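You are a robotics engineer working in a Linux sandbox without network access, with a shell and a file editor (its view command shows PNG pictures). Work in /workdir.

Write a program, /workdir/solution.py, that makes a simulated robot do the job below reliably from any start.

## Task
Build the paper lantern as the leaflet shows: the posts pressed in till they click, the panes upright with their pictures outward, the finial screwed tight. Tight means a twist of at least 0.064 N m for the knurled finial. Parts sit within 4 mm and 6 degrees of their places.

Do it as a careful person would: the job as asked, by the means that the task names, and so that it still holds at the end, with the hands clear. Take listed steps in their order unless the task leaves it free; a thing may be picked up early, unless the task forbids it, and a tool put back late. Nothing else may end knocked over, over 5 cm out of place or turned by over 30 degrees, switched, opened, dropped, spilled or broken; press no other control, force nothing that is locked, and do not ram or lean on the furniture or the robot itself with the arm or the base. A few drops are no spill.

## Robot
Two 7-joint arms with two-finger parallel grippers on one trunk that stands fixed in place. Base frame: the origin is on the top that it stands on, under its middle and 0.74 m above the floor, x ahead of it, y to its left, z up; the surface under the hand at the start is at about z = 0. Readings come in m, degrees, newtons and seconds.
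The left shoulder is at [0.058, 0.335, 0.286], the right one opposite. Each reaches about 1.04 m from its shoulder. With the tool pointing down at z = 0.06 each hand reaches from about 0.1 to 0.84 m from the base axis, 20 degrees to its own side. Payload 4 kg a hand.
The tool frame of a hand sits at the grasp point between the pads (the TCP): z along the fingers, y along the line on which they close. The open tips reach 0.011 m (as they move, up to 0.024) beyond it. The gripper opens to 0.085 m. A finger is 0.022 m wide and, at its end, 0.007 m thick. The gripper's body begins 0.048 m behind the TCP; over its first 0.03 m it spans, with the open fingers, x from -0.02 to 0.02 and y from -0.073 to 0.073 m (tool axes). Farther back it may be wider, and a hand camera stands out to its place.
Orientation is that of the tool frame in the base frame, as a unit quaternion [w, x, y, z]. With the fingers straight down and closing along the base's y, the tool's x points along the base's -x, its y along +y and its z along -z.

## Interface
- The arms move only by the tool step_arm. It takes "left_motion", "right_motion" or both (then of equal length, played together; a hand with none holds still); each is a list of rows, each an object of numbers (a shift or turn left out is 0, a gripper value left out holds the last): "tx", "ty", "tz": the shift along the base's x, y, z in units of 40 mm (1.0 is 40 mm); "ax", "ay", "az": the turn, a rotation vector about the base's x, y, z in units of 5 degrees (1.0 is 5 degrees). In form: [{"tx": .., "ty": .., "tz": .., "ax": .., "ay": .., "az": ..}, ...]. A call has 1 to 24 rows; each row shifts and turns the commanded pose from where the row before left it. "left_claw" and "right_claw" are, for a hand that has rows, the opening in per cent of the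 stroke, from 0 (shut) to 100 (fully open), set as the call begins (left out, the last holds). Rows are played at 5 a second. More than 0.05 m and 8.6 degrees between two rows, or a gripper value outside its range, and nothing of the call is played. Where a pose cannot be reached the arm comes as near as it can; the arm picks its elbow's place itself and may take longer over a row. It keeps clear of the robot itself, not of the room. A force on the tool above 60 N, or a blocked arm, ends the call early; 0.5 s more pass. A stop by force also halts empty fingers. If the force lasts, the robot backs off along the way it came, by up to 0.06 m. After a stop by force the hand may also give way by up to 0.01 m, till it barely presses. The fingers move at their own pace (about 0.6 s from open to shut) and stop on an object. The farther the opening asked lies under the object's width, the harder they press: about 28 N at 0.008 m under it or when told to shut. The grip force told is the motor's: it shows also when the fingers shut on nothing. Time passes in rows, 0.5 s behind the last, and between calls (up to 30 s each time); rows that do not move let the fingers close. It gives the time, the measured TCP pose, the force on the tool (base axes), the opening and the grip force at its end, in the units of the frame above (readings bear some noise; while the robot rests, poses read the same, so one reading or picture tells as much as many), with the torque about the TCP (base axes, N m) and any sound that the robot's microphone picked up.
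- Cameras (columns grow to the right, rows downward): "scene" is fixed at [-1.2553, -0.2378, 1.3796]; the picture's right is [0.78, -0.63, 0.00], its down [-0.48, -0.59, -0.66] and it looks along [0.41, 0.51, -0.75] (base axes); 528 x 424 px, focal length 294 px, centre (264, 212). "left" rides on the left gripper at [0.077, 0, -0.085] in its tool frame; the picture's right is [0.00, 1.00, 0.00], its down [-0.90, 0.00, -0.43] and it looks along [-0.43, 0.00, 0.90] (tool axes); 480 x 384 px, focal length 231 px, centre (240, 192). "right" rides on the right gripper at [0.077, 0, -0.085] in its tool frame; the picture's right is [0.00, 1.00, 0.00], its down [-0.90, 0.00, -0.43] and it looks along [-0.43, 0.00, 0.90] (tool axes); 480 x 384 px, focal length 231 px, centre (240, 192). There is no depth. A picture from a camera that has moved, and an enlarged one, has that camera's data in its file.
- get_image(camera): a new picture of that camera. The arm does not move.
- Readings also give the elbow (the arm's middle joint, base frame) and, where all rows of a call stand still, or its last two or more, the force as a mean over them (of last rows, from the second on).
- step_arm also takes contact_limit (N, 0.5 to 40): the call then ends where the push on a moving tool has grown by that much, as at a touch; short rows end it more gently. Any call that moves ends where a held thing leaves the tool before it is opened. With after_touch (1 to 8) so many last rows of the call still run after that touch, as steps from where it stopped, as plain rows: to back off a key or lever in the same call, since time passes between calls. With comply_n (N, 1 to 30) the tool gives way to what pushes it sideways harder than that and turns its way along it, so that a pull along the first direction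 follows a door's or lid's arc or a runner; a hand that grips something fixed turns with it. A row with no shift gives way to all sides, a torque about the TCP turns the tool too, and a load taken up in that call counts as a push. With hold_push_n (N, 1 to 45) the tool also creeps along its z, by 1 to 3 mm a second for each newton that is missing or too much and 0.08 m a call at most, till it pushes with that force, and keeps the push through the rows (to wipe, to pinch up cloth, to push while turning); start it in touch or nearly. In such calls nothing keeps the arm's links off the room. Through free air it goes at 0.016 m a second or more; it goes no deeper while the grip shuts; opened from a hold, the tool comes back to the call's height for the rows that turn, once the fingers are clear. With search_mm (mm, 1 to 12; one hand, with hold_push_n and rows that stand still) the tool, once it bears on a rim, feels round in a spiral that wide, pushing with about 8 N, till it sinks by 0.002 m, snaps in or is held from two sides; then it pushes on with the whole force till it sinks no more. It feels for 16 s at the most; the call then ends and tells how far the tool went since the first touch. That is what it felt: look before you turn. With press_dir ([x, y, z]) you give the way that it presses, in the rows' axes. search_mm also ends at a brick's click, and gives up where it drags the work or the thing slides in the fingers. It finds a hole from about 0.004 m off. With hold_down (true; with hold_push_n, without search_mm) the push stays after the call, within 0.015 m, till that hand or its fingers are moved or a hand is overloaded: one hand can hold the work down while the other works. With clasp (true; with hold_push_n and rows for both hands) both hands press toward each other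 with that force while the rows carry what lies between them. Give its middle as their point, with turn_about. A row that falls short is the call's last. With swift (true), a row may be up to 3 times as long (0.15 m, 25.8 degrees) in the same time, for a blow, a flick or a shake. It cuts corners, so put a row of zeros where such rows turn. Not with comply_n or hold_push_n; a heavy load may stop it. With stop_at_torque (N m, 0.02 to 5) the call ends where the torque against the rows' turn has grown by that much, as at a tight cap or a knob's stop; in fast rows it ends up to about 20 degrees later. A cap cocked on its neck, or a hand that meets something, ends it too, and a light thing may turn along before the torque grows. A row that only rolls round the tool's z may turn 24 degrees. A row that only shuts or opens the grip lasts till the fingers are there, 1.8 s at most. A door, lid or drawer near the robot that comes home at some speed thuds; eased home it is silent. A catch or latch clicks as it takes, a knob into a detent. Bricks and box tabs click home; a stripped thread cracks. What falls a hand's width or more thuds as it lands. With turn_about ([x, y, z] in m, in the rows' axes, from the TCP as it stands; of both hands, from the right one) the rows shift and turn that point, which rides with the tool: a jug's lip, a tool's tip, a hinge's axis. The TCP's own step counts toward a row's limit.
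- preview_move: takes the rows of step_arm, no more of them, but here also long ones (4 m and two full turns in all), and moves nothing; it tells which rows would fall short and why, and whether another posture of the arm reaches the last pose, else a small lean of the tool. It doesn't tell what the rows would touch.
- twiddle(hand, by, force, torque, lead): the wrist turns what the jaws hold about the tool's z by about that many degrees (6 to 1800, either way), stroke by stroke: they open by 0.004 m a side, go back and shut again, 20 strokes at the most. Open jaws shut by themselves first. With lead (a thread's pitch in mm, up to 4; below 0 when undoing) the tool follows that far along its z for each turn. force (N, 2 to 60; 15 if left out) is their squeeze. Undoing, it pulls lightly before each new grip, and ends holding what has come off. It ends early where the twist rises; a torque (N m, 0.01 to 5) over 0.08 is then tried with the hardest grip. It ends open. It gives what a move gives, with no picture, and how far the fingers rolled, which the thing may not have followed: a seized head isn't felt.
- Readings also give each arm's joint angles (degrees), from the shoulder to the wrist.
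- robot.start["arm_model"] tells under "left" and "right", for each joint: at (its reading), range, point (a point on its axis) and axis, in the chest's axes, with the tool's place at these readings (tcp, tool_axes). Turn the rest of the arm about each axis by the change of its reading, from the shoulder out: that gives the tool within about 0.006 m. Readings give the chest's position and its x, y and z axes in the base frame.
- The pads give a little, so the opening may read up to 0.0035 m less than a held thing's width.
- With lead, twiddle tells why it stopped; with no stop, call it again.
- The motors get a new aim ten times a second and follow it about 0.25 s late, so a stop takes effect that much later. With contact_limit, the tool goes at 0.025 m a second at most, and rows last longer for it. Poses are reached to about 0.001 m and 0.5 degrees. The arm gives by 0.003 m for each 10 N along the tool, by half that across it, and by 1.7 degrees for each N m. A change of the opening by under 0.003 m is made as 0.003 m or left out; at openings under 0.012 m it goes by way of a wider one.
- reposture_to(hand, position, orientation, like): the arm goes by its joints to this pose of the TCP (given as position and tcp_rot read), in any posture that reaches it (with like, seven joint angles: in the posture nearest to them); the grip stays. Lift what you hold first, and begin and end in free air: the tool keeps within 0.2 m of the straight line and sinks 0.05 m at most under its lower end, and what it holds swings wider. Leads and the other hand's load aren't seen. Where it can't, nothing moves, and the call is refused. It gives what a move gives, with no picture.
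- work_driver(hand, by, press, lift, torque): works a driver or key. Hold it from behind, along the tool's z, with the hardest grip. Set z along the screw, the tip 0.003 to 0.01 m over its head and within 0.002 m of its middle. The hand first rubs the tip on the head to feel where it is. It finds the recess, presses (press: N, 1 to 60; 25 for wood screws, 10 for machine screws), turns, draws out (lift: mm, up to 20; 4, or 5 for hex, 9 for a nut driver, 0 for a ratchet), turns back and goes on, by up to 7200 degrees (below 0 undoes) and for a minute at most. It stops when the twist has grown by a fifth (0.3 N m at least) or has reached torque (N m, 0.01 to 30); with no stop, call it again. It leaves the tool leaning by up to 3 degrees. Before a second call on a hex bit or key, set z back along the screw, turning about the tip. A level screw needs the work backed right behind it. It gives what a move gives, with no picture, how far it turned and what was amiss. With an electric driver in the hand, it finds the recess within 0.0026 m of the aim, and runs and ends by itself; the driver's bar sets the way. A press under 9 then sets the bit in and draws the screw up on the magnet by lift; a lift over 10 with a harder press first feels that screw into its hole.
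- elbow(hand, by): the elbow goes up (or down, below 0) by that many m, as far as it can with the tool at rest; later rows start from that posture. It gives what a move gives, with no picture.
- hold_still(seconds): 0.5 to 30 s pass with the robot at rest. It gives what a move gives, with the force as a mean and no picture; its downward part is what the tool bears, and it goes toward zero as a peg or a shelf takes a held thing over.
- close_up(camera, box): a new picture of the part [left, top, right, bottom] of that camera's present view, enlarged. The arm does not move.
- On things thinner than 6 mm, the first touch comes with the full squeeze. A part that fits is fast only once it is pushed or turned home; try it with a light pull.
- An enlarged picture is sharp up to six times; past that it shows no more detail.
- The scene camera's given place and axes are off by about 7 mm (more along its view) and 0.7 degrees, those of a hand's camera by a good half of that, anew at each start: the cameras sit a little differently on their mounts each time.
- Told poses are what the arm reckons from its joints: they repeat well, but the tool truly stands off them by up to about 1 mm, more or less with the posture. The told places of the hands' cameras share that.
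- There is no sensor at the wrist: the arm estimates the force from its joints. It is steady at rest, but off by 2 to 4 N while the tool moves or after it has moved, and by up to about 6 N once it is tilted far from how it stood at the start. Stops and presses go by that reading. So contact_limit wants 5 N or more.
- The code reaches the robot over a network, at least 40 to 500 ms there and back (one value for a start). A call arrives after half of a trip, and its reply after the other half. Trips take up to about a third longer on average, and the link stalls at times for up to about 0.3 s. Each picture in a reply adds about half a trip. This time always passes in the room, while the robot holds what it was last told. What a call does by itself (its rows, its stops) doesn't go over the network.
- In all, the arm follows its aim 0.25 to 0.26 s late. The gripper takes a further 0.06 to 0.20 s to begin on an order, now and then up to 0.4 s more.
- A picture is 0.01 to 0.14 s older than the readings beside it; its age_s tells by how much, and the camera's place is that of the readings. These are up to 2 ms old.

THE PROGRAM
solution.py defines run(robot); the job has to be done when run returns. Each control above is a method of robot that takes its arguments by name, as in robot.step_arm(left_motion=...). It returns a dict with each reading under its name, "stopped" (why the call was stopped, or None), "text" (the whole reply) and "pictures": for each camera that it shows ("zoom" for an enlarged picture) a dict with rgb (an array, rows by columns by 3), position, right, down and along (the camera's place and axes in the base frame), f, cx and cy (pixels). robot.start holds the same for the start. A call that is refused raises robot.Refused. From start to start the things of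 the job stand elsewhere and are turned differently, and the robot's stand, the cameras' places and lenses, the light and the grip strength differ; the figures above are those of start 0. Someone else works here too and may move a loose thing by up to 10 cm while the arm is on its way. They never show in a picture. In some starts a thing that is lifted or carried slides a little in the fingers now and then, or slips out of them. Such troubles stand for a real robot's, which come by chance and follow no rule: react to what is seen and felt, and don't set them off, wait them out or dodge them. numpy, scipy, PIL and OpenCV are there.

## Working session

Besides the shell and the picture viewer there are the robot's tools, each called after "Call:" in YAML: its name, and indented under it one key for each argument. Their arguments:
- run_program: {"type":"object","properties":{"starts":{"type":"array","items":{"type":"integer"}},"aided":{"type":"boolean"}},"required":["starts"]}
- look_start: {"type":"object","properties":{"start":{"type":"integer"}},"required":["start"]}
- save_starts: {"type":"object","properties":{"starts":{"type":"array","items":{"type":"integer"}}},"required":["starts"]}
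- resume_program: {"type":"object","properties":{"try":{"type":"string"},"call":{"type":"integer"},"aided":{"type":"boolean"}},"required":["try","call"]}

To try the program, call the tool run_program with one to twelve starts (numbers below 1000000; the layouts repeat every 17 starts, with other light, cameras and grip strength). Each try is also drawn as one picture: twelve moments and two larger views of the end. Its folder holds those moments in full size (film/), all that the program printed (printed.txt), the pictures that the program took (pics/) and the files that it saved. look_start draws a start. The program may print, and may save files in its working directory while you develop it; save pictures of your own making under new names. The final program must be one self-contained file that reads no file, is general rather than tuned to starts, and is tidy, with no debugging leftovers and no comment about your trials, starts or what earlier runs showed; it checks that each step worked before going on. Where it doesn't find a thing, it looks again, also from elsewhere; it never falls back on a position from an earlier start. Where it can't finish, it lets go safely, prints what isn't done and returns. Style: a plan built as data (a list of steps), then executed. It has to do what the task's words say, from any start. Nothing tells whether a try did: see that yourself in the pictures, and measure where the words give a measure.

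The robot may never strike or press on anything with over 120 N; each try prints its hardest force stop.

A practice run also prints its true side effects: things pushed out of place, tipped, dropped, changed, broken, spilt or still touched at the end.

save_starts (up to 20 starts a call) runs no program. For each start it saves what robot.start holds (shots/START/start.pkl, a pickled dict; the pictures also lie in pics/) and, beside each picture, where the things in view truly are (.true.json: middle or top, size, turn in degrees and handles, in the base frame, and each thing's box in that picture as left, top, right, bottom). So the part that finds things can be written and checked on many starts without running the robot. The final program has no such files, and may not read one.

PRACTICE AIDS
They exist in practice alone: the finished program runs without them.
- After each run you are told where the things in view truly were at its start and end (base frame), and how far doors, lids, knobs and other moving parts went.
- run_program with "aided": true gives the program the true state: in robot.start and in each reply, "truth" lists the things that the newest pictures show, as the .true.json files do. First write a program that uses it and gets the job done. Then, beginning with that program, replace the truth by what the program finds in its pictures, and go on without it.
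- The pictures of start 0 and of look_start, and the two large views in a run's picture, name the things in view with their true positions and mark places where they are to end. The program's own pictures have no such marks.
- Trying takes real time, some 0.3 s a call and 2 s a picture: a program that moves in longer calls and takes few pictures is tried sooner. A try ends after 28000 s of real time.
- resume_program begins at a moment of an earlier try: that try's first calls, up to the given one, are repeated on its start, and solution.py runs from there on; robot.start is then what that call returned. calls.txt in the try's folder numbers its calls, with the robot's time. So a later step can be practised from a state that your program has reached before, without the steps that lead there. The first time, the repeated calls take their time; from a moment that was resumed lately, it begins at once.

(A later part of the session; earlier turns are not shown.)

View /workdir/runs/063_start1052/film.png

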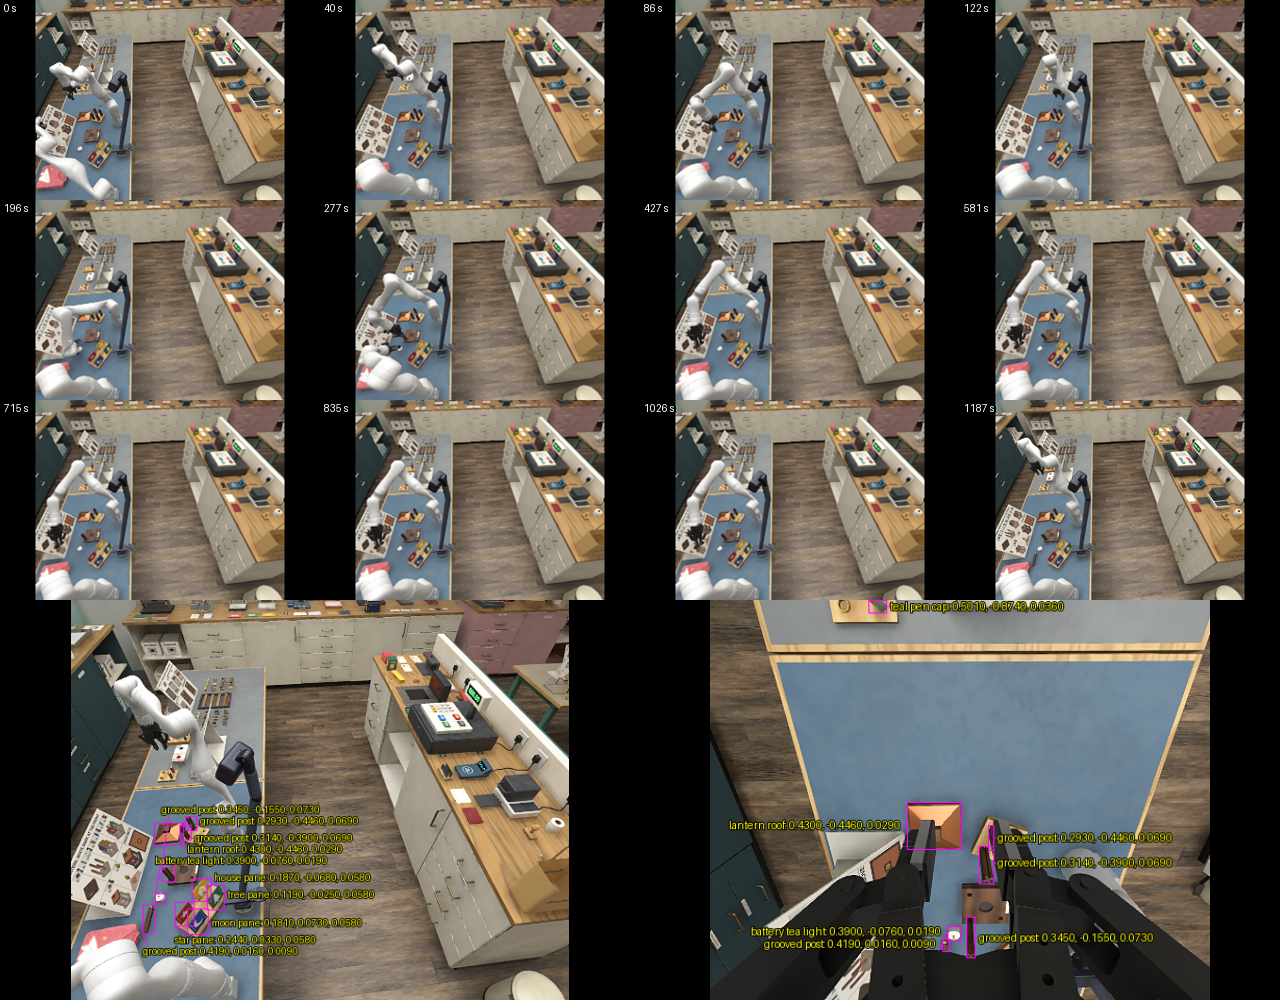

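View /workdir/runs/063_start1053/film.png

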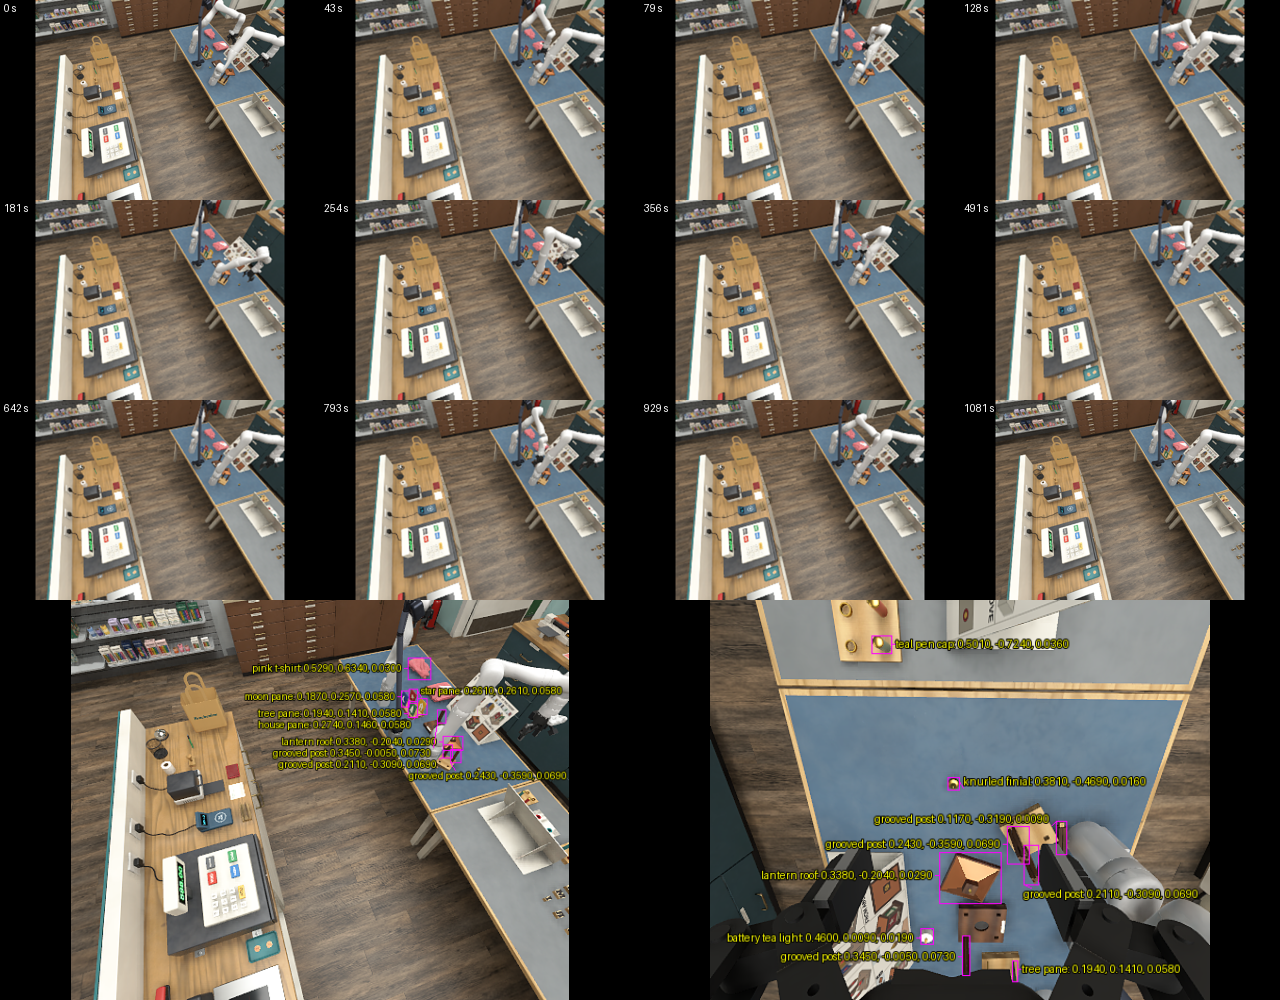

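```bash
cd /workdir; cat > o_calls.py <<'EOF'
import sys,glob,os,itertools
d='runs/'+sys.argv[1]; lo=int(sys.argv[2]); hi=int(sys.argv[3])
L=[l.split() for l in open(d+'/calls.txt') if l[0].isdigit()]
ns=[int(l[0]) for l in L if l[3] in('get_image','close_up')]
fs=sorted((f for f in glob.glob(d+'/pics/*.png') if not os.path.basename(f).startswith('000')),key=lambda f:int(os.path.basename(f).split('_')[0]))
P=dict(zip(ns,[os.path.basename(f)[:-4] for f in fs]))
out=[]
for k,g in itertools.groupby([l for l in L if lo<=int(l[0])<=hi],key=lambda l:(l[3],P.get(int(l[0])))):
    g=list(g); out.append('%s:%s%s'%(g[0][0],'['+k[1]+']' if k[1] else k[0][:4],'x%d'%len(g) if len(g)>1 else ''))
print(' '.join(out))
EOF
python3 o_calls.py 063_start1052 130 700; head -3 runs/063_start1052/calls.txt
```

```text
130:step 131:prev 132:stepx2 134:prev 135:step 136:[167_zoom] 137:prev 138:stepx2 140:[171_zoom] 141:prev 142:stepx2 144:prev 145:step 146:prev 147:[179_zoom] 148:stepx2 150:[182_zoom] 151:step 152:prev 153:step 154:prev 155:stepx2 157:[190_zoom] 158:stepx2 160:[193_zoom] 161:prev 162:step 163:[196_zoom] 164:stepx8 172:prev 173:step 174:prev 175:step 176:prev 177:[211_zoom] 178:stepx2 180:[215_zoom] 181:step 182:prev 183:step 184:prev 185:step 186:prev 187:step 188:[223_zoom] 189:prev 190:stepx2 192:[227_zoom] 193:prev 194:step 195:[231_zoom] 196:prev 197:stepx2 199:[235_zoom] 200:prev 201:step 202:[238_zoom] 203:prev 204:stepx2 206:[242_zoom] 207:prev 208:stepx3 211:[248_zoom] 212:prev 213:stepx3 216:prev 217:stepx5 222:prev 223:stepx2 225:[263_zoom] 226:prev 227:stepx2 229:[268_zoom] 230:prev 231:step 232:[271_zoom] 233:prev 234:stepx2 236:[275_zoom] 237:prev 238:stepx2 240:[279_zoom] 241:prev 242:stepx2 244:prev 245:[285_zoom] 246:stepx2 248:[288_zoom] 249:step 250:prev 251:step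 252:prev 253:stepx3 256:prev 257:[297_zoom] 258:prev 259:step 260:[301_zoom] 261:prev 262:step 263:prevx301 564:step 565:prev 566:[610_zoom] 567:prev 568:step 569:[613_zoom] 570:prev 571:step 572:prevx129
1 0.2 s preview_move
2 2.7 s step_arm
3 4.4 s step_arm
```

```bash
cd /workdir && python3 o_sheet.py 063_start1052 231 248 279 285 288 297 301 613; cp my/sheet.png my/sheet1.png; python3 o_calls.py 063_start1053 150 420; cat o_sheet.py
```

```text
150:prev 151:stepx2 153:prev 154:step 155:prev 156:[186_zoom] 157:stepx2 159:[190_zoom] 160:step 161:prev 162:step 163:prev 164:step 165:prev 166:step 167:[198_zoom] 168:prev 169:stepx2 171:[202_zoom] 172:prev 173:step 174:[206_zoom] 175:prev 176:stepx2 178:[210_zoom] 179:prev 180:stepx2 182:[214_zoom] 183:prev 184:stepx2 186:[219_zoom] 187:prev 188:stepx5 193:[227_zoom] 194:prev 195:step 196:prev 197:stepx2 199:prev 200:stepx7 207:prevx2 209:stepx4 213:[249_zoom] 214:prev 215:stepx3 218:[254_zoom] 219:prev 220:stepx2 222:prev 223:step 224:[261_zoom] 225:prev 226:stepx2 228:[265_zoom] 229:prev 230:stepx2 232:[269_zoom] 233:prev 234:stepx3 237:prev 238:stepx4 242:[281_zoom] 243:prev 244:step 245:[284_zoom] 246:prev 247:stepx4 251:prev 252:step 253:[292_zoom] 254:prev 255:stepx2 257:[297_zoom] 258:prev 259:stepx2 261:[301_zoom] 262:prev 263:step 264:prev 265:stepx3 268:elbo 269:prev 270:stepx7 277:prev 278:step 279:[320_zoom] 280:prev 281:stepx3 284:[326_zoom] 285:prev 286:stepx4 290:repo 291:prev 292:step 293:[336_zoom] 294:prev 295:stepx2 297:[340_zoom] 298:prev 299:stepx2 301:[344_zoom] 302:prev 303:step 304:prev 305:stepx3 308:prev 309:stepx7 316:prevx2 318:stepx4 322:[366_zoom] 323:prev 324:stepx3 327:[372_zoom] 328:prev 329:stepx2 331:prev 332:step 333:[378_zoom] 334:prev 335:stepx2 337:[382_zoom] 338:prev 339:stepx2 341:[386_zoom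] 342:prev 343:step 344:[390_zoom] 345:prev 346:stepx2 348:[394_zoom] 349:prev 350:step 351:[397_zoom] 352:prev 353:step 354:prev 355:stepx2 357:[403_zoom] 358:prev 359:step 360:[406_zoom] 361:prev 362:stepx2 364:prev 365:step 366:[413_zoom] 367:prev 368:stepx2 370:[417_zoom] 371:prev 372:stepx2 374:[421_zoom] 375:prev 376:step 377:[424_zoom] 378:prev 379:stepx2 381:[428_zoom] 382:prev 383:stepx2 385:[433_zoom] 386:prev 387:stepx3 390:repo 391:prev 392:step 393:[441_left] 394:prev 395:step 396:[444_left] 397:prev 398:step 399:prev 400:step 401:[449_right] 402:prev 403:step 404:[452_right] 405:prev 406:step 407:prev 408:stepx2 410:[459_zoom] 411:prev 412:step 413:[462_zoom] 414:prev 415:step 416:[465_zoom] 417:prev 418:stepx2 420:prev
import sys
from PIL import Image, ImageDraw
d=sys.argv[1]; ns=sys.argv[2:]
W,H=480,384; C=4
sheet=Image.new('RGB',(W*C,H*((len(ns)+C-1)//C)))
for i,n in enumerate(ns):
    im=Image.open(f'runs/{d}/pics/{n}_zoom.png').convert('RGB').resize((W,H)).rotate(180)
    ImageDraw.Draw(im).text((4,4),n,fill=(255,255,0)); sheet.paste(im,(i%C*W,i//C*H))
sheet.save('my/sheet.png')
```

View /workdir/my/sheet1.png

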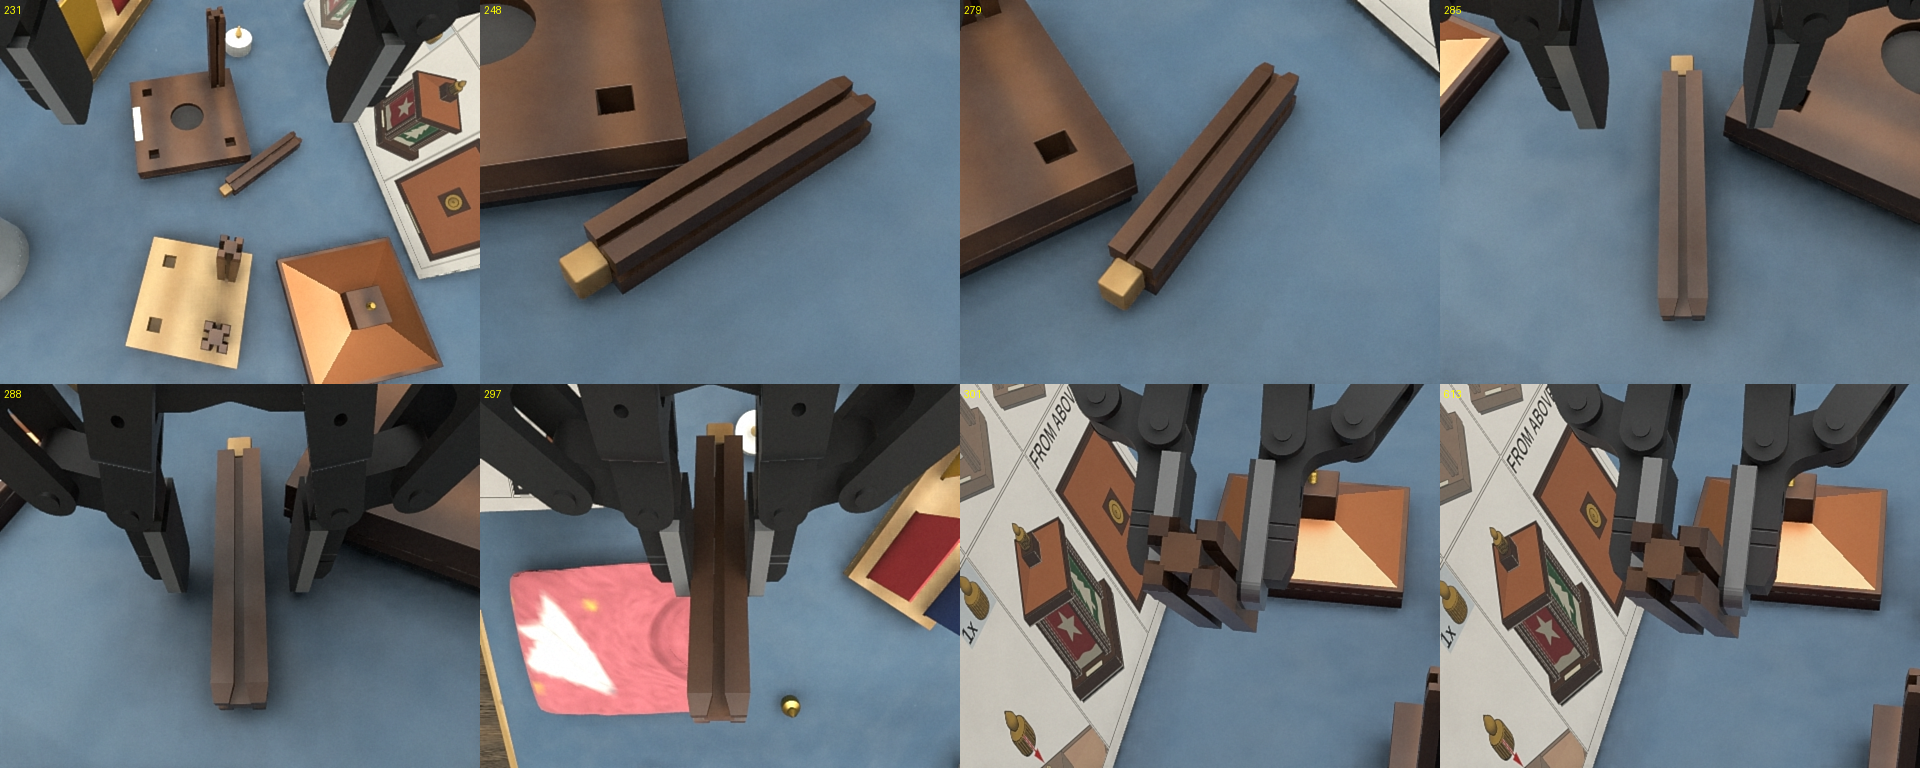

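```bash
cd /workdir && sed -n 135,340p src/30_hand.py
```

```text
    def resync(self):
        """Takes the measured pose as the commanded one, after the robot has changed that."""
        self.aim, self.samples = self.pose, 0

    def settle(self):
        """Refines the idea of the commanded pose from a reading in free air."""
        offset, spin = difference(self.aim, self.pose)
        if np.linalg.norm(offset) > 2.2 * MM or np.linalg.norm(spin) > 1.0:
            self.samples = 0
        self.samples += 1
        gain = max(1.0 / self.samples, 0.2)
        self.aim = moved(self.aim, gain * offset, gain * spin)

    def route(self, goals):
        """Poses along straight legs; one turns the long way round if the last joint needs it."""
        start, roll, poses = self.aim, self.reading("joint angles")[6], []
        for goal in goals:
            offset, _ = difference(start, goal)
            yaw = wrap(azimuth(goal[:3, 1]) - azimuth(start[:3, 1]))
            _, rest = difference(start, moved(goal, spin=(0, 0, -yaw)))
            ways = []
            for swing in (yaw, yaw - math.copysign(360.0, yaw)):
                count = math.ceil(max(np.linalg.norm(offset) / 0.3, 1e-3,
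                                      (abs(swing) + np.linalg.norm(rest)) / 45.0))
                leg = [moved(moved(start, offset * k / count, rest * k / count),
                             spin=(0, 0, swing * k / count)) for k in range(1, count + 1)]
                rolls = np.unwrap([roll] + [self.posture(p)[2] for p in [start] + leg], period=360)
                change = rolls[-1] - rolls[1]
                end = roll + change if self.flipped else rolls[-1]
                excess = max(abs(end) - 178.0, 0.0) if abs(change) > 25 else 0.0
                ways.append((excess, abs(swing), end, leg))
            _, _, roll, leg = min(ways, key=lambda way: way[:2])
            poses += leg
            start = goal
        return poses

    def course(self, start, goals):
        """Closely spaced poses on the route from a start through the goals."""
        poses, dense = self.route([start] + goals)[len(self.route([start])) - 1:], [start]
        for a, b in zip(poses, poses[1:]):
            offset, spin = difference(a, b)
            count = math.ceil(max(np.linalg.norm(offset) / 0.03, np.linalg.norm(spin) / 15, 1))
            dense += [moved(a, offset * k / count, spin * k / count) for k in range(1, count + 1)]
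        return dense

    def straightened(self, pose):
        """The tool pointing down: in its place, or nearer to the wrist where that is easier."""
        back = (self.wrist(pose) - pose[:3, 3]) * [1, 1, 0]
        poses = [moved(plumb(pose), share * back) for share in (0, 0.5, 1)]
        return min(poses, key=lambda choice: max(self.strain(choice), 0.5))

    def detours(self, start, goal):
        """Lists of poses to go by: none, farther out from the shoulder, or pointing down.

        Those that strain the arm come last.
        """
        def strain(via):
            return round(max(0.7, *map(self.strain, self.course(start, via + [goal]))), 1)

        poses = self.course(start, [goal])
        halfway = poses[len(poses) // 2]
        outward = unit((halfway[:3, 3] - self.shoulder) * [1, 1, 0] + [0.03, 0, 0])
        near, far = moved(halfway, 0.1 * outward), moved(halfway, 0.2 * outward)
        first, last = self.straightened(start), self.straightened(goal)
        slanted = max(start[2, 2], goal[2, 2]) > -0.95
        upright = [[first, last], [first, plumb(near), last]] if slanted else []
        return sorted([[], [near], *upright, [far]], key=strain)

    def rows(self, poses, step=None):
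        """Rows that lead from the commanded pose through the poses."""
        rows = []
        for start, end in zip([self.aim] + poses, poses):
            offset, spin = difference(start, end)
            count = 1
            if step:
                count = math.ceil(max(np.linalg.norm(offset) / step, 1e-3,
                                      np.linalg.norm(spin) / min(8.4, 600 * step)))
            values = [*(offset / 0.04 / count), *(spin / 5.0 / count)]
            rows += [dict(zip(("tx", "ty", "tz", "ax", "ay", "az"), map(float, values)))] * count
        return rows

    def can_follow(self, goals):
        """Asks the robot whether the arm gets through the poses from where it is."""
        try:
            rows = self.rows(self.route(goals))
            text = self.rig.robot.preview_move(**{f"{self.name}_motion": rows})["text"]
        except self.rig.robot.Refused:
            return False
        return "fall short" not in text

    def play(self, rows, opening=None, **options):
        """Plays rows, in as many calls as they need, until one is stopped."""
        if opening is not None:
            options[f"{self.name}_claw"] = float(np.clip(100.0 * opening / STROKE, 0.0, 100.0))
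        for first in range(0, len(rows), 24):
            options[f"{self.name}_motion"] = rows[first:first + 24]
            reply = self.rig.call("step_arm", **options)
            if reply["stopped"]:
                self.resync()
                break
        if self.held and not self.holds(self.held.grasp):
            self.resync()
            raise Trouble(f"the {self.held.name} has left the fingers")
        return reply

    def holds(self, grasp):
        least = max(grasp.width - grasp.play, 1 * MM)
        return least < self.opening < grasp.width + 3 * MM and self.reading("grasp_force") > 2.5

    def move(self, *goals, step=LONG_STEP, opening=None):
        """Moves through free air."""
        self.follow(self.route(goals), step, opening)

    def follow(self, poses, step, opening):
        """Goes straight from pose to pose, and checks that the last one is reached."""
        for way in (poses, poses[-1:]):
            stopped = self.play(self.rows(way, step) + [STILL], opening)["stopped"]
            distance, angle = gap(poses[-1], self.pose)
            if not stopped and distance < 5 * MM and angle < 3:
                self.aim = poses[-1]
                self.settle()
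                return
            self.resync()
            if stopped:
                self.rig.bumps += "left the tool" not in str(stopped)
                raise Trouble(f"the {self.name} hand was {stopped}")
            if distance > 0.03 or angle > 10:
                break
        self.fall_short(poses[-1])

    def sweep(self, way, opening=None):
        """Moves a long way in stages, and lifts the elbow whenever it sinks toward the table."""
        poses = self.route(way)
        for first in range(0, len(poses), 2):
            self.follow(poses[first:first + 2], LONG_STEP, opening)
            height, top = self.reading("elbow")[2], self.posture(self.pose)[3][2]
            if height < min(0.52, top - 0.04) and not self.flipped:
                with contextlib.suppress(Trouble):
                    self.rig.call("elbow", hand=self.name, by=float(top - height))
                self.resync()

    def fall_short(self, goal):
        self.resync()
        self.missed.append(goal)
        raise Trouble(f"the {self.name} hand does not get to where it should")

    def home_in(self, goal, point, tolerance):
        """Corrects the tool's place until a point of the tool frame is where the goal puts it."""
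        for _ in range(4):
            miss = apply(goal, point) - apply(self.pose, point)
            if np.linalg.norm(miss * [1, 1, 0.5]) < tolerance:
                break
            if np.linalg.norm(miss) > 0.01:
                self.fall_short(goal)
            self.play(self.rows([moved(self.aim, 0.8 * miss)]) + [STILL])
        self.aim, self.samples = goal, 0

    def feel(self, *goals, step=3 * MM, force=6.0):
        """Moves slowly until the last goal or a touch; tells whether it touched."""
        touched = bool(self.play(self.rows(list(goals), step), contact_limit=force)["stopped"])
        if not touched:
            self.aim = goals[-1]
        return touched

    def press(self, force, rows=(STILL,) * 4, **options):
        """Pushes straight down with a force, in newtons, for as long as the rows last."""
        self.play(list(rows), hold_push_n=force, press_dir=[0.0, 0.0, -1.0], **options)
        self.resync()

    def set_opening(self, opening):
        self.play([STILL] * 4, opening)

    def look(self, points=None, margin=1.15):
        """A picture: the whole one, or the enlarged part that holds the points."""
        box = None if points is None else self.frame_box(points, margin)
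        if box is None:
            picture = self.rig.robot.get_image(camera=self.name)["pictures"][self.name]
        else:
            picture = self.rig.robot.close_up(camera=self.name, box=box)["pictures"]["zoom"]
        self.pose = told_camera(picture) @ inverse(self.mount)
        view = View(picture, self.lens, self.rig.body(), self.table_tint)
        self.table_tint = view.table_tint
        return view

    def frame_box(self, points, margin):
        """The part of the picture that holds the points; None where that is all of it."""
        whole = self.rig.robot.start["pictures"][self.name]
        size = np.array(whole["rgb"].shape[1::-1], float)
        local = apply(inverse(self.pose @ self.camera), points)
        flat = local[:, :2] / np.maximum(local[:, 2:], 0.02)
        pixels = flat * whole["f"] + [whole["cx"], whole["cy"]]
        low, high = np.clip(pixels.min(0), 0, size), np.clip(pixels.max(0), 0, size)
        width = 10 * math.ceil(max(margin * ((high - low) / size).max(), 1 / 6) * size[0] / 10)
        if width >= size[0]:
            return None
        extent = size * width / size[0]
        corner = np.round(np.clip((low + high - extent) / 2, 0, size - extent))
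        return [round(v) for v in (*corner, *(corner + extent))]

    def viewpoint(self, target, distance, heading, lean):
        """The tool pose from which the camera sees the target in its middle."""
        axes = pointing_down(heading, lean)
        return shift(*(target - apply(axes @ self.camera, [0, 0, distance]))) @ axes


class Rig:
```

```bash
cd /workdir && sed -n 60,334p src/10_shapes.py
```

```text
    return Solid(apply(pose, solid.corners), solid.paint)


def limb(start, end, radius):
    """A round rod between two points."""
    directions = [d for d in itertools.product((-1, 0, 1), repeat=3) if any(d)]
    ball = radius * 1.06 * unit(np.array(directions))
    return Solid(np.vstack([start + ball, end + ball]))


class Thing(Frame):
    """A rigid thing: its solids, the flat marks on them and after how many degrees it repeats."""

    def __init__(self, name, solids, marks=(), period=360.0):
        super().__init__()
        self.name, self.solids, self.marks, self.period = name, solids, list(marks), period
        self.paint, self.round = solids[0].paint, period == 1
        self.corners = np.vstack([solid.corners for solid in solids])
        self.centre = (self.corners.min(0) + self.corners.max(0)) / 2
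        self.radius = np.linalg.norm(self.corners - self.centre, axis=1).max()
        self.rests = [np.eye(4)]
        self.last_seen, self.askew = None, False

    @property
    def extent(self):
        return apply(self.world, self.corners)

    @property
    def middle(self):
        return apply(self.world, self.centre)

    @property
    def holder(self):
        return self.carrier if isinstance(self.carrier, Hand) else None

    @property
    def upright(self):
        return self.world[2, 2] > 0.9

    def forget(self):
        """Gives up the thing's pose; where it was last stays as a hint."""
        if self.pose is not None:
            self.last_seen, self.pose, self.carrier = self.middle * [1, 1, 0], None, None

    def distance(self, points):
        local = apply(inverse(self.world), points)
        return np.min([solid.distance(local) for solid in self.solids], axis=0)

    def entry(self, eye, rays):
        back = inverse(self.world)
        eye, rays = apply(back, eye), rays @ back[:3, :3].T
        return np.min([solid.entry(eye, rays) for solid in self.solids], axis=0)


@dataclasses.dataclass(eq=False)
class Grasp:
    """A way to hold a part."""

    pose: np.ndarray     # of the tool, in the part's frame
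    width: float         # of the part between the pads
    price: float         # 0 for the firmest hold
    clasp: float = 0.0   # the opening to ask for; near the width, the grip is gentle
    plunge: float = 0.0  # how much deeper the fingers feel their way before they shut
    play: float = 0.005  # how much narrower the part may prove, once they are shut

    @property
    def open_width(self):
        return min(self.width + 0.022, STROKE)

    def on(self, part):
        """The tool's pose for taking a part. A round one turns to the pads: they close level."""
        pose = part.world @ self.pose
        if part.holder or not part.round:
            return pose
        skew = wrap(math.degrees(math.atan2(pose[2, 1], pose[2, 2])), 180)
        pivot = shift(z=tip_reach(self.width) - 5 * MM)
        return pose @ pivot @ turn(x=-np.clip(skew, -15, 15)) @ inverse(pivot)


def grasps_of(width, holds, headings, leans=range(-90, 91, 15), **manner):
    """Grasps from lengths in mm.

    A hold is a point (y, z) that the fingers point at, and the depth by which their tips reach
    beyond it. The first hold is the firmest.
    """
    return [Grasp(shift(0, y * MM, z * MM) @ pointing_down(heading, lean)
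                  @ shift(z=depth * MM - tip_reach(width * MM)), width * MM, 0.4 * rank, **manner)
            for heading in headings for lean in leans for rank, (y, z, depth) in enumerate(holds)]


class Part(Thing):
    """A thing to be fitted.

    It has grasps to fit it with, and passing ones that leave those free for the other hand.
    On the table it rests at one of its tilts. It is doubtful while it is not known which way
    round it is, and presumed while it is only thought to have dropped into its place.
    """

    def __init__(self, name, solids, period, tilts, grasps, passing=(), marks=()):
        super().__init__(name, solids, marks, period)
        self.grasps, self.passing = grasps, list(passing)
        self.steep_grasps = [grasp for grasp in grasps if grasp.pose[2, 2] < -0.999]
        self.rests = [self.resting(tilt) for tilt in tilts]
        self.grasp, self.doubtful, self.presumed = None, False, False

    @property
    def ready(self):
        """Whether a hand holds it as it is to be fitted."""
        return self.holder is not None and self.grasp in self.grasps and not self.doubtful

    def lost_near(self, place):
        return (self.pose is None and self.last_seen is not None
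                and np.linalg.norm((self.last_seen - place[:3, 3])[:2]) < 0.015)

    def grounded(self, attitude):
        """The part's pose in some attitude, on the table at the origin."""
        pose = shift(*-apply(attitude, self.centre)) @ attitude
        return raised(pose, -apply(pose, self.corners)[:, 2].min())

    def resting(self, tilt):
        return self.grounded(turn(y=tilt))

    def rough_grasps(self):
        """Grasps from all sides, however the part lies: the jaws turn and centre it."""
        found, floor = [], self.extent[:, 2].min()
        for heading, lean, aside in itertools.product(
                range(0, 360, 15), range(-45, 46, 15), (0.0, -0.015, 0.015)):
            attitude = pointing_down(heading, lean)
            across = (self.extent - self.middle) @ attitude[:3, 1]
            width = np.ptp(across) + 2 * abs(aside)
            tips = self.middle + (aside + (across.min() + across.max()) / 2) * attitude[:3, 1]
            spare = tips[2] - floor - 11 * MM * abs(attitude[2, 0]) - 3 * MM
            tool = shift(*tips) @ attitude @ shift(z=min(spare, 8 * MM) - tip_reach(0.024))
            found.append(Grasp(inverse(self.world) @ tool, width, abs(aside) / 0.015,
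                               clasp=self.grasps[0].clasp, play=width - 15 * MM))
        return found


class Pane(Part):
    """A pane; turned by one of its symmetries it keeps its outline."""

    def __init__(self, picture, paint):
        self.symmetries = [shift(z=52.25 * MM) @ flip @ shift(z=-52.25 * MM)
                           for flip in (turn(), turn(z=180), turn(y=180), turn(x=180))]
        holds = [(0, 90, 14), (10, 90, 14), (-10, 90, 14), (0, 96, 9), (10, 96, 9), (-10, 96, 9)]
        grasps = grasps_of(2.4, holds, (90, -90), range(-60, 61, 15))
        holds = [(0, 52.25 + along, 0) for along in (0, -14, 14, -28, 28)]
        passing = grasps_of(79.2, holds, (0, 180), (-90, 90), clasp=75 * MM, plunge=5 * MM)
        holds = [(28, 52.25, 8), (-28, 52.25, 8)]
        passing += grasps_of(2.4, holds, (90, -90), (-120, -90, -60, 60, 90, 120))
        upside_down = self.symmetries[3]
        passing += [dataclasses.replace(grasp, pose=upside_down @ grasp.pose) for grasp in grasps]
        solids = [block(1.2, 39.6, (0, 104.5), paint)]
        super().__init__(f"{picture} pane", solids, 180, (90,), grasps, grasps + passing)


def fixed(name, solids, pose=np.eye(4)):
    thing = Thing(name, solids)
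    thing.pose = pose
    return thing


# Each part has its origin under its middle. The lantern's x points away from the white mark,
# a pane's x away from its picture.
SOCKETS = [shift(x * MM, y * MM, 14 * MM) for x in (45, -45) for y in (45, -45)]
TEA_LIGHT_PLACE = shift(z=20 * MM)
PANE_PLACES = {side: turn(z=angle) @ shift(-45 * MM, 0, 26 * MM)
               for side, angle in (("front", 0), ("right", 90), ("back", 180), ("left", -90))}
ROOF_PLACE = shift(z=124 * MM)
FINIAL_LOOSE, FINIAL_HOME = shift(z=54 * MM), shift(z=48 * MM)
POST_SLOTS = [shift(x * MM, y * MM, 10 * MM) for x in (30, -30) for y in (30, -30)]
PANE_SLOTS = [shift(x * MM, y * MM, 6 * MM) for x in (39.7, -39.7) for y in (58, -58)]
SQUARE, ROUND, ALL_LEANS = range(0, 360, 90), range(0, 360, 30), range(-135, 136, 15)


def make_base():
    flat = (26.0, 26.05)
    marks = [block((-65.5, -55.5), 25, flat, "white"), disc(26, 20.5)]
    marks += [placed(block(6, 6, flat), at_height(socket, 0)) for socket in SOCKETS]
    return Thing("base", [block(66, 66, (0, 26), "brown")], marks, period=90)


def make_post():
    solids = [stack([(12, 9), (110, 9), (118, 7.5)], "dark wood"),
              block(5.5, 5.5, (0, 12), "light wood")]
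    grasps = grasps_of(18, [(0, 98, 14), (0, 98, 5), (0, 98, -2)], SQUARE, range(-30, 31, 15))
    holds = [(0, z, depth) for depth in (6, 1) for z in (50, 34, 66, 22)]
    passing = grasps_of(18, holds, SQUARE, (-110, -90, -65, 65, 90, 110))
    return Part("post", solids, 90, (90,), grasps, passing)


def make_tea_light():
    solids = [stack([(0, 19.1), (18.4, 19.1)], "white", 24),
              stack([(18.4, 2.2), (26, 4.9), (38, 0.8)], "brass", 12)]
    grasps = grasps_of(38, [(0, 13, 5.5)], range(0, 360, 15), ALL_LEANS, clasp=33 * MM)
    return Part("tea light", solids, 1, (0, 90, 133), grasps, marks=[disc(18.4, 19.1)])


def make_roof():
    solids = [stack([(12.7, 58.2), (30.5, 16)], "orange"), block(61.8, 61.8, (0, 12.7), "wood"),
              block(15.8, 15.8, (29.5, 48)), stack([(48, 3), (56.5, 3)], "brass", 8)]
    return Part("roof", solids, 90, (0,), grasps_of(32, [(0, 41, 7.5), (0, 41, 4)], SQUARE))


def make_finial():
    solids = [stack([(0, 11.75), (15.2, 11.75)], "brass", 24),
              stack([(16, 3.5), (22.5, 6.7), (26, 5.7), (31.8, 0.9)], "brass", 16)]
    grasps = grasps_of(24, [(0, 8, 5.5), (0, 13, 3.5), (0, 9, 1.5)], ROUND, ALL_LEANS)
    return Part("finial", solids, 1, (0, 90, 121), grasps, marks=[disc(15.2, 11.25)])


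def make_post_rack():
    return Thing("post rack", [block(52, 52, (0, 22), "light wood")], period=90)


def make_pane_rack():
    return Thing("pane rack", [block(58, 108, (0, 22), "light wood")], period=180)


def make_leaflet():
    corners = [(x, y, z) for y in (-210, 210) for x, z in ((-96, 0), (96, 0), (0, 265))]
    return Thing("leaflet", [Solid(np.array(corners) * MM, "paper")], period=180)


def make_mast():
    return fixed("mast", [stack([(0, 54), (80, 54)], sides=12), block((-120, 78), 30, (75, 118)),
                          block(22, 22, (100, 1000))])


def tip_reach(opening):
    """How far the finger tips reach beyond the TCP."""
    return float(np.interp(opening, [0, 0.02, 0.039, 0.06, STROKE], [24, 24, 22.4, 18.5, 11])) * MM


def gripper(opening):
    """The gripper's solids in the tool frame; the first two are its finger tips."""
    half, tip = opening / 2 / MM, tip_reach(opening) / MM
    knuckle = 61 + 13 * opening / STROKE
    finger = [(11, half, tip), (11, half + 7.5, tip), (11, half + 14, tip - 18),
              (11, half, tip - 38), (11, half + 14, tip - 38)]
    link = [(14, half + 4, tip - 36), (14, half + 17, tip - 30), (20, half + 33, tip - 46),
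            (20, knuckle, -60), (20, knuckle, -95), (20, 10, -95), (20, 10, -55)]
    solids = [Solid([np.array([sx * x, sy * y, z]) * MM for x, y, z in part for sx in (-1, 1)])
              for part in (finger, link) for sy in (-1, 1)]
    return solids + [block(20, 38, (-80, -48)), stack([(-78, 39), (-170, 46)], sides=12),
                     block((-53, -35), 18, (-120, -80)), block((62, 98), 14, (-120, -79)),
                     block((30, 76), 46, (-156, -124))]


@functools.cache
def gripper_dots(millimetres):
    """Points all over the hand at an opening, and the room that each of them wants."""
    solids = gripper(millimetres * MM) + [stack([(-170, 47), (-350, 47)], sides=10)]
    tips = np.vstack([solid.dots(5 * MM) for solid in solids[:2]])
    rest = np.vstack([solid.dots(11 * MM) for solid in solids[2:]])
    return np.vstack([tips, rest]), np.repeat([1.2 * MM, 5 * MM], [len(tips), len(rest)])


def room(points, obstacles):
    """How far each point is from the table and from the nearest obstacle."""
    gaps = points[:, 2].copy()
    for thing in obstacles:
        near = np.linalg.norm(points - thing.middle, axis=1) < thing.radius + 0.06
        if near.any():
            gaps[near] = np.minimum(gaps[near], thing.distance(points[near]))
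    return gaps


def clearance(pose, opening, obstacles):
    """The room to spare around the whole hand, and around all but its finger tips."""
    points, wanted = gripper_dots(round(opening / MM))
    spare = room(apply(pose, points), obstacles) - wanted
    return spare.min(), spare[wanted > 2 * MM].min()
```

```bash
cd /workdir && python3 o_sheet.py 063_start1053 202 214 227 249 265 301 320 344 366 378 413 459; python3 o_calls.py 063_start1053 420 720
```

```text
420:prev 421:stepx7 428:prev 429:step 430:[480_zoom] 431:prev 432:stepx3 435:[485_zoom] 436:prev 437:stepx4 441:prev 442:step 443:[493_zoom] 444:prev 445:stepx2 447:[498_zoom] 448:prev 449:stepx2 451:[502_zoom] 452:prev 453:step 454:[505_zoom] 455:prev 456:stepx2 458:[509_zoom] 459:prev 460:stepx2 462:prev 463:stepx2 465:[516_zoom] 466:prevx3 469:stepx2 471:prev 472:stepx4 476:[528_zoom] 477:prev 478:stepx4 482:prev 483:stepx2 485:[537_zoom] 486:prev 487:step 488:[540_zoom] 489:prev 490:stepx3 493:[545_zoom] 494:prev 495:step 496:prev 497:stepx2 499:prev 500:step 501:[554_zoom] 502:prev 503:stepx2 505:[558_zoom] 506:prev 507:stepx2 509:prev 510:stepx2 512:[565_zoom] 513:prevx3 516:step 517:[570_zoom] 518:prev 519:step 520:[573_zoom] 521:prev 522:step 523:[576_zoom] 524:prev 525:stepx3 528:[581_zoom] 529:prev 530:step 531:prev 532:stepx2 534:prev 535:step 536:[590_zoom] 537:prev 538:stepx2 540:[594_zoom] 541:prev 542:stepx2 544:prev 545:stepx2 547:[601_zoom] 548:prevx2 550:step 551:[605_zoom] 552:prev 553:step 554:[608_zoom] 555:prev 556:step 557:[611_zoom] 558:prev 559:stepx3 562:[616_zoom] 563:prev 564:step 565:prev 566:step 567:prevx5 572:step 573:prev 574:stepx2 576:prev 577:step 578:[633_zoom] 579:prev 580:stepx2 582:[637_zoom] 583:prev 584:stepx2 586:prev 587:stepx4 591:[646_zoom] 592:prev 593:stepx4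 597:[652_zoom] 598:prev 599:step 600:[656_zoom] 601:prev 602:step 603:[659_zoom] 604:prev 605:stepx3 608:[664_zoom] 609:prev 610:step 611:prev 612:stepx2 614:repo 615:prev 616:step 617:[673_zoom] 618:prev 619:stepx2 621:[677_zoom] 622:prev 623:stepx2 625:prev 626:stepx2 628:[684_zoom] 629:prevx2 631:step 632:[688_zoom] 633:prev 634:step 635:[691_zoom] 636:prev 637:step 638:elbo 639:[696_zoom] 640:prev 641:stepx3 644:[701_zoom] 645:prev 646:step 647:prev 648:stepx2 650:prev 651:step 652:[709_zoom] 653:prev 654:stepx2 656:[713_zoom] 657:prev 658:stepx2 660:prev 661:stepx2 663:[720_zoom] 664:prevx2 666:step 667:[724_zoom] 668:prev 669:step 670:[727_zoom] 671:prev 672:step 673:[730_zoom] 674:prev 675:stepx3 678:[735_zoom] 679:prev 680:step 681:prev 682:stepx2 684:prev 685:step 686:[744_zoom] 687:prev 688:stepx2 690:[748_zoom] 691:prev 692:stepx2 694:prev 695:stepx2 697:[755_zoom] 698:prevx2 700:step 701:[759_zoom] 702:prev 703:step 704:[762_zoom] 705:prev 706:step 707:[765_zoom] 708:prev 709:stepx3 712:[770_zoom] 713:prev 714:step 715:prev 716:stepx2
```

View /workdir/my/sheet.png

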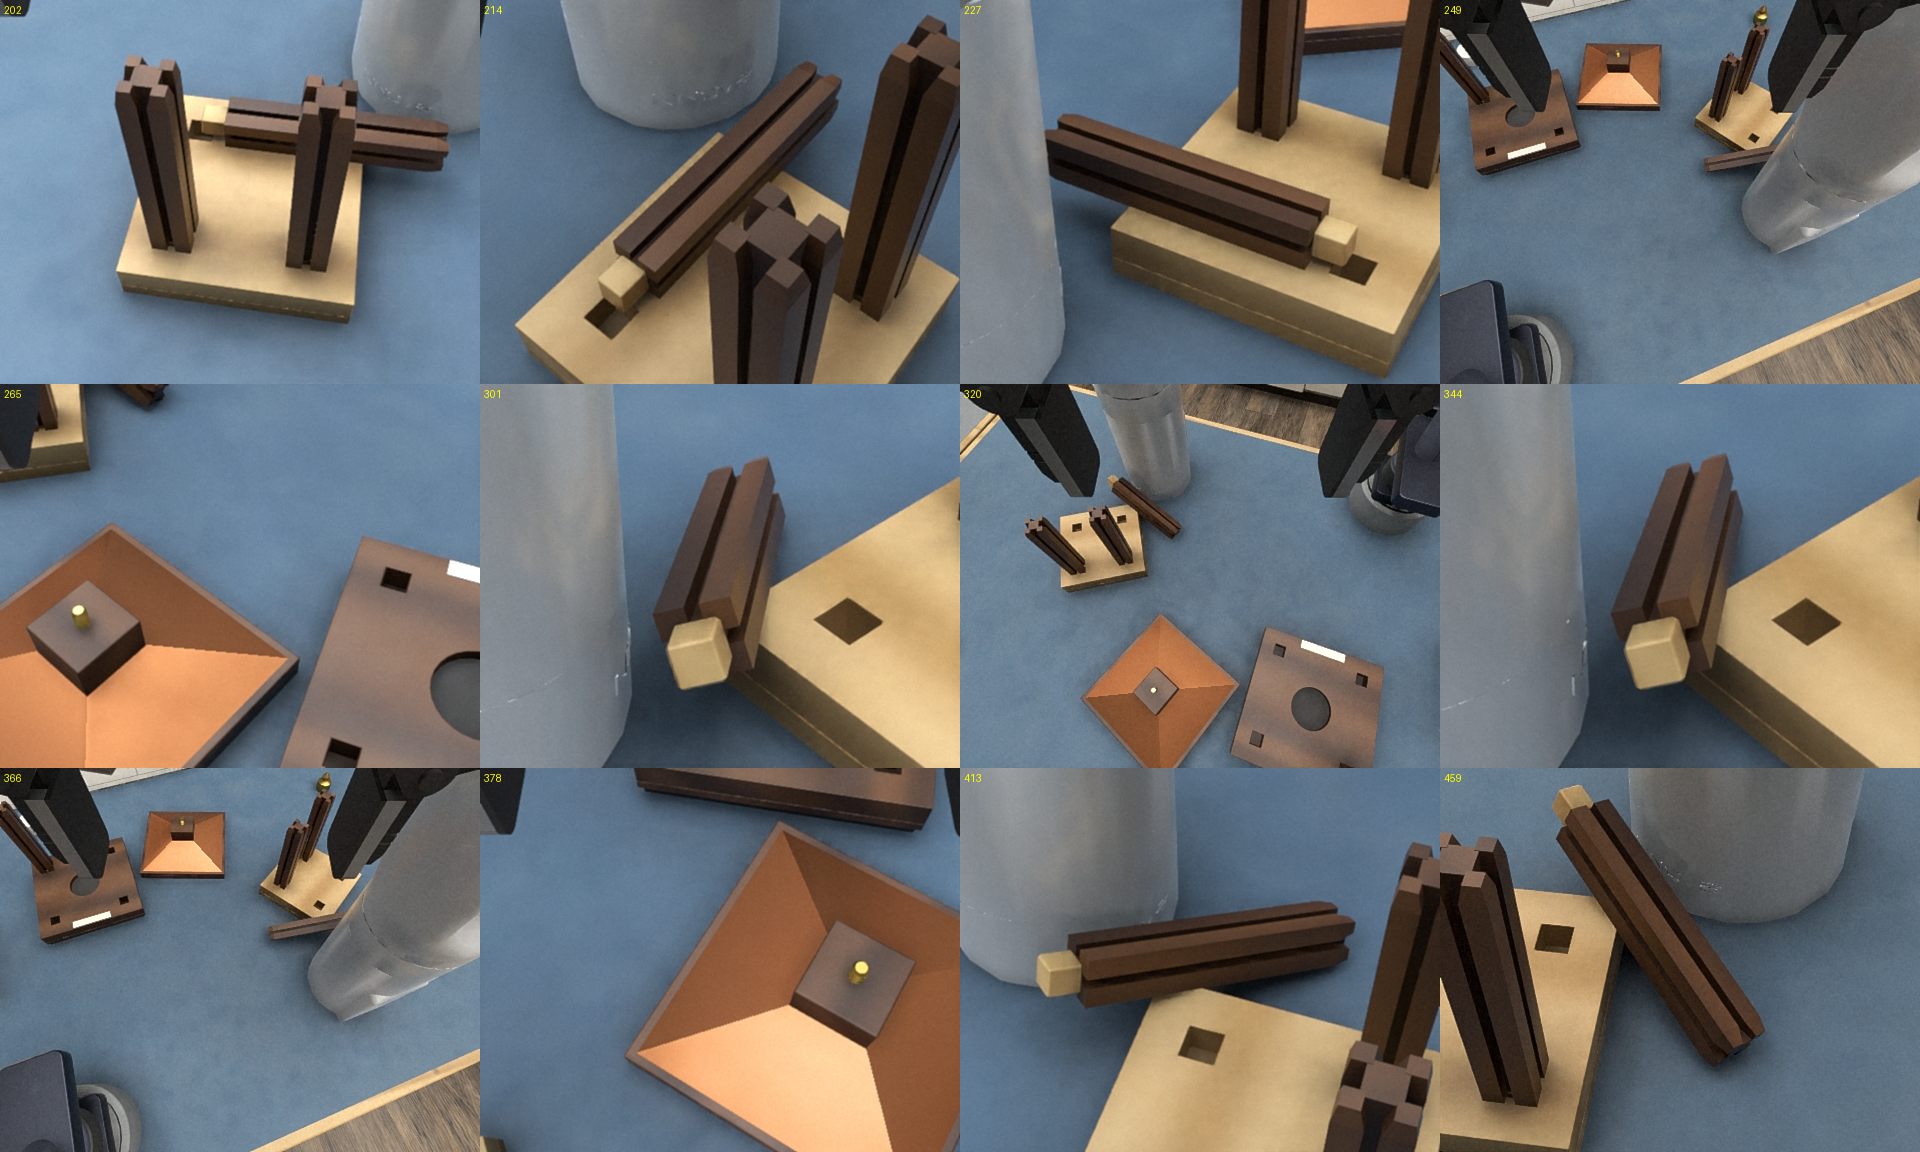

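```bash
cd /workdir && for r in 041 042 049 059 063; do for d in runs/${r}_start*; do n=$(grep -c "left the fingers" $d/printed.txt); [ $n -gt 0 ] && echo "$(basename $d) $(grep 'left the fingers' $d/printed.txt | sed 's/.*: the //; s/ has left.*//' | tr '\n' ',') $(tail -1 $d/printed.txt | cut -c1-12)"; done; done; cat o_mc.py | head -70
```

```text
041_start1004 star pane, The lantern 
041_start1005 post, The lantern 
041_start1006 finial,post, The lantern 
041_start1007 post, The lantern 
041_start1010 star pane, The lantern 
042_start1014 post, The lantern 
042_start1015 house pane,moon pane, The lantern 
042_start1020 moon pane, The lantern 
049_start1024 post, The lantern 
049_start1026 tea light, The lantern 
049_start1032 post,post, The lantern 
049_start1033 post,finial, The lantern 
059_start1036 finial, The lantern 
059_start1042 post, Not done: pr
063_start1052 post, Not done: pr
063_start1053 post, Not done: pr
063_start1057 finial,finial,post,post,post, The lantern 
import sys; sys.argv,args=sys.argv[:1],sys.argv[1:]
from o_feas import *
import time,os,collections
from multiprocessing import Pool
phase=args[0]; N=int(args[1])
def setup(i):
    rng=np.random.default_rng(i); job,T=job_for(i%17); f=job.finial
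    if phase=='end':
        for j in range(4): job.posts[j].pose,job.posts[j].carrier=SOCKETS[j],job.base
        job.tea_light.pose,job.tea_light.carrier=TEA_LIGHT_PLACE,job.base
        for p,side in zip(job.panes.values(),('back','left','right','front')): p.pose,p.carrier=PANE_PLACES[side],job.base
        job.roof.pose,job.roof.carrier=ROOF_PLACE,job.base
        c,r=job.base.middle,.22
    else:
        if 'knurled finial' not in T: return
        c,r=np.array(T['knurled finial'][0]['centre']),.1
    for _ in range(500):
        a=rng.uniform(0,6.283); d=r*np.sqrt(rng.random())
        P=shift(c[0]+d*np.cos(a),c[1]+d*np.sin(a))@turn(z=rng.uniform(0,360))@f.resting(rng.choice([90,90,121]))
        if min(o.distance(apply(P,f.corners)).min() for o in job.known(f)+job.rig.stand)>float(os.environ.get('GAP',0))*MM and P[0,3]>0.02: f.pose=P; return job
def ok(job,grasps): return next(job.grasp_plans(job.finial,grasps,[raised(job.finial.world,.2)]),None) is not None
H=[(0, 8, 5.5), (0, 13, 3.5), (0, 9, 1.5)]
def one(i):
    job=setup(i)
    if not job: return
    f=job.finial
    if ok(job,f.grasps): return 'direct',''
    t0=time.time()
    if ok(job,f.rough_grasps()): return 'rough','%.0f'%(time.time()-t0)
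    near=min(job.known(f)+job.rig.stand,key=lambda o:o.distance(f.extent).min())
    info='%s %.0f t%.0f'%(near.name,near.distance(f.extent).min()*1000,angle_between(f.world[:3,2],UP))
    return ('drag' if next(job.drag_plans(f),None) else 'none'),info
with Pool() as p: R=[r for r in p.map(one,range(N),1) if r]
print(collections.Counter(r[0] for r in R))
for k in('rough','drag','none'): print(k,sorted(r[1] for r in R if r[0]==k))
```

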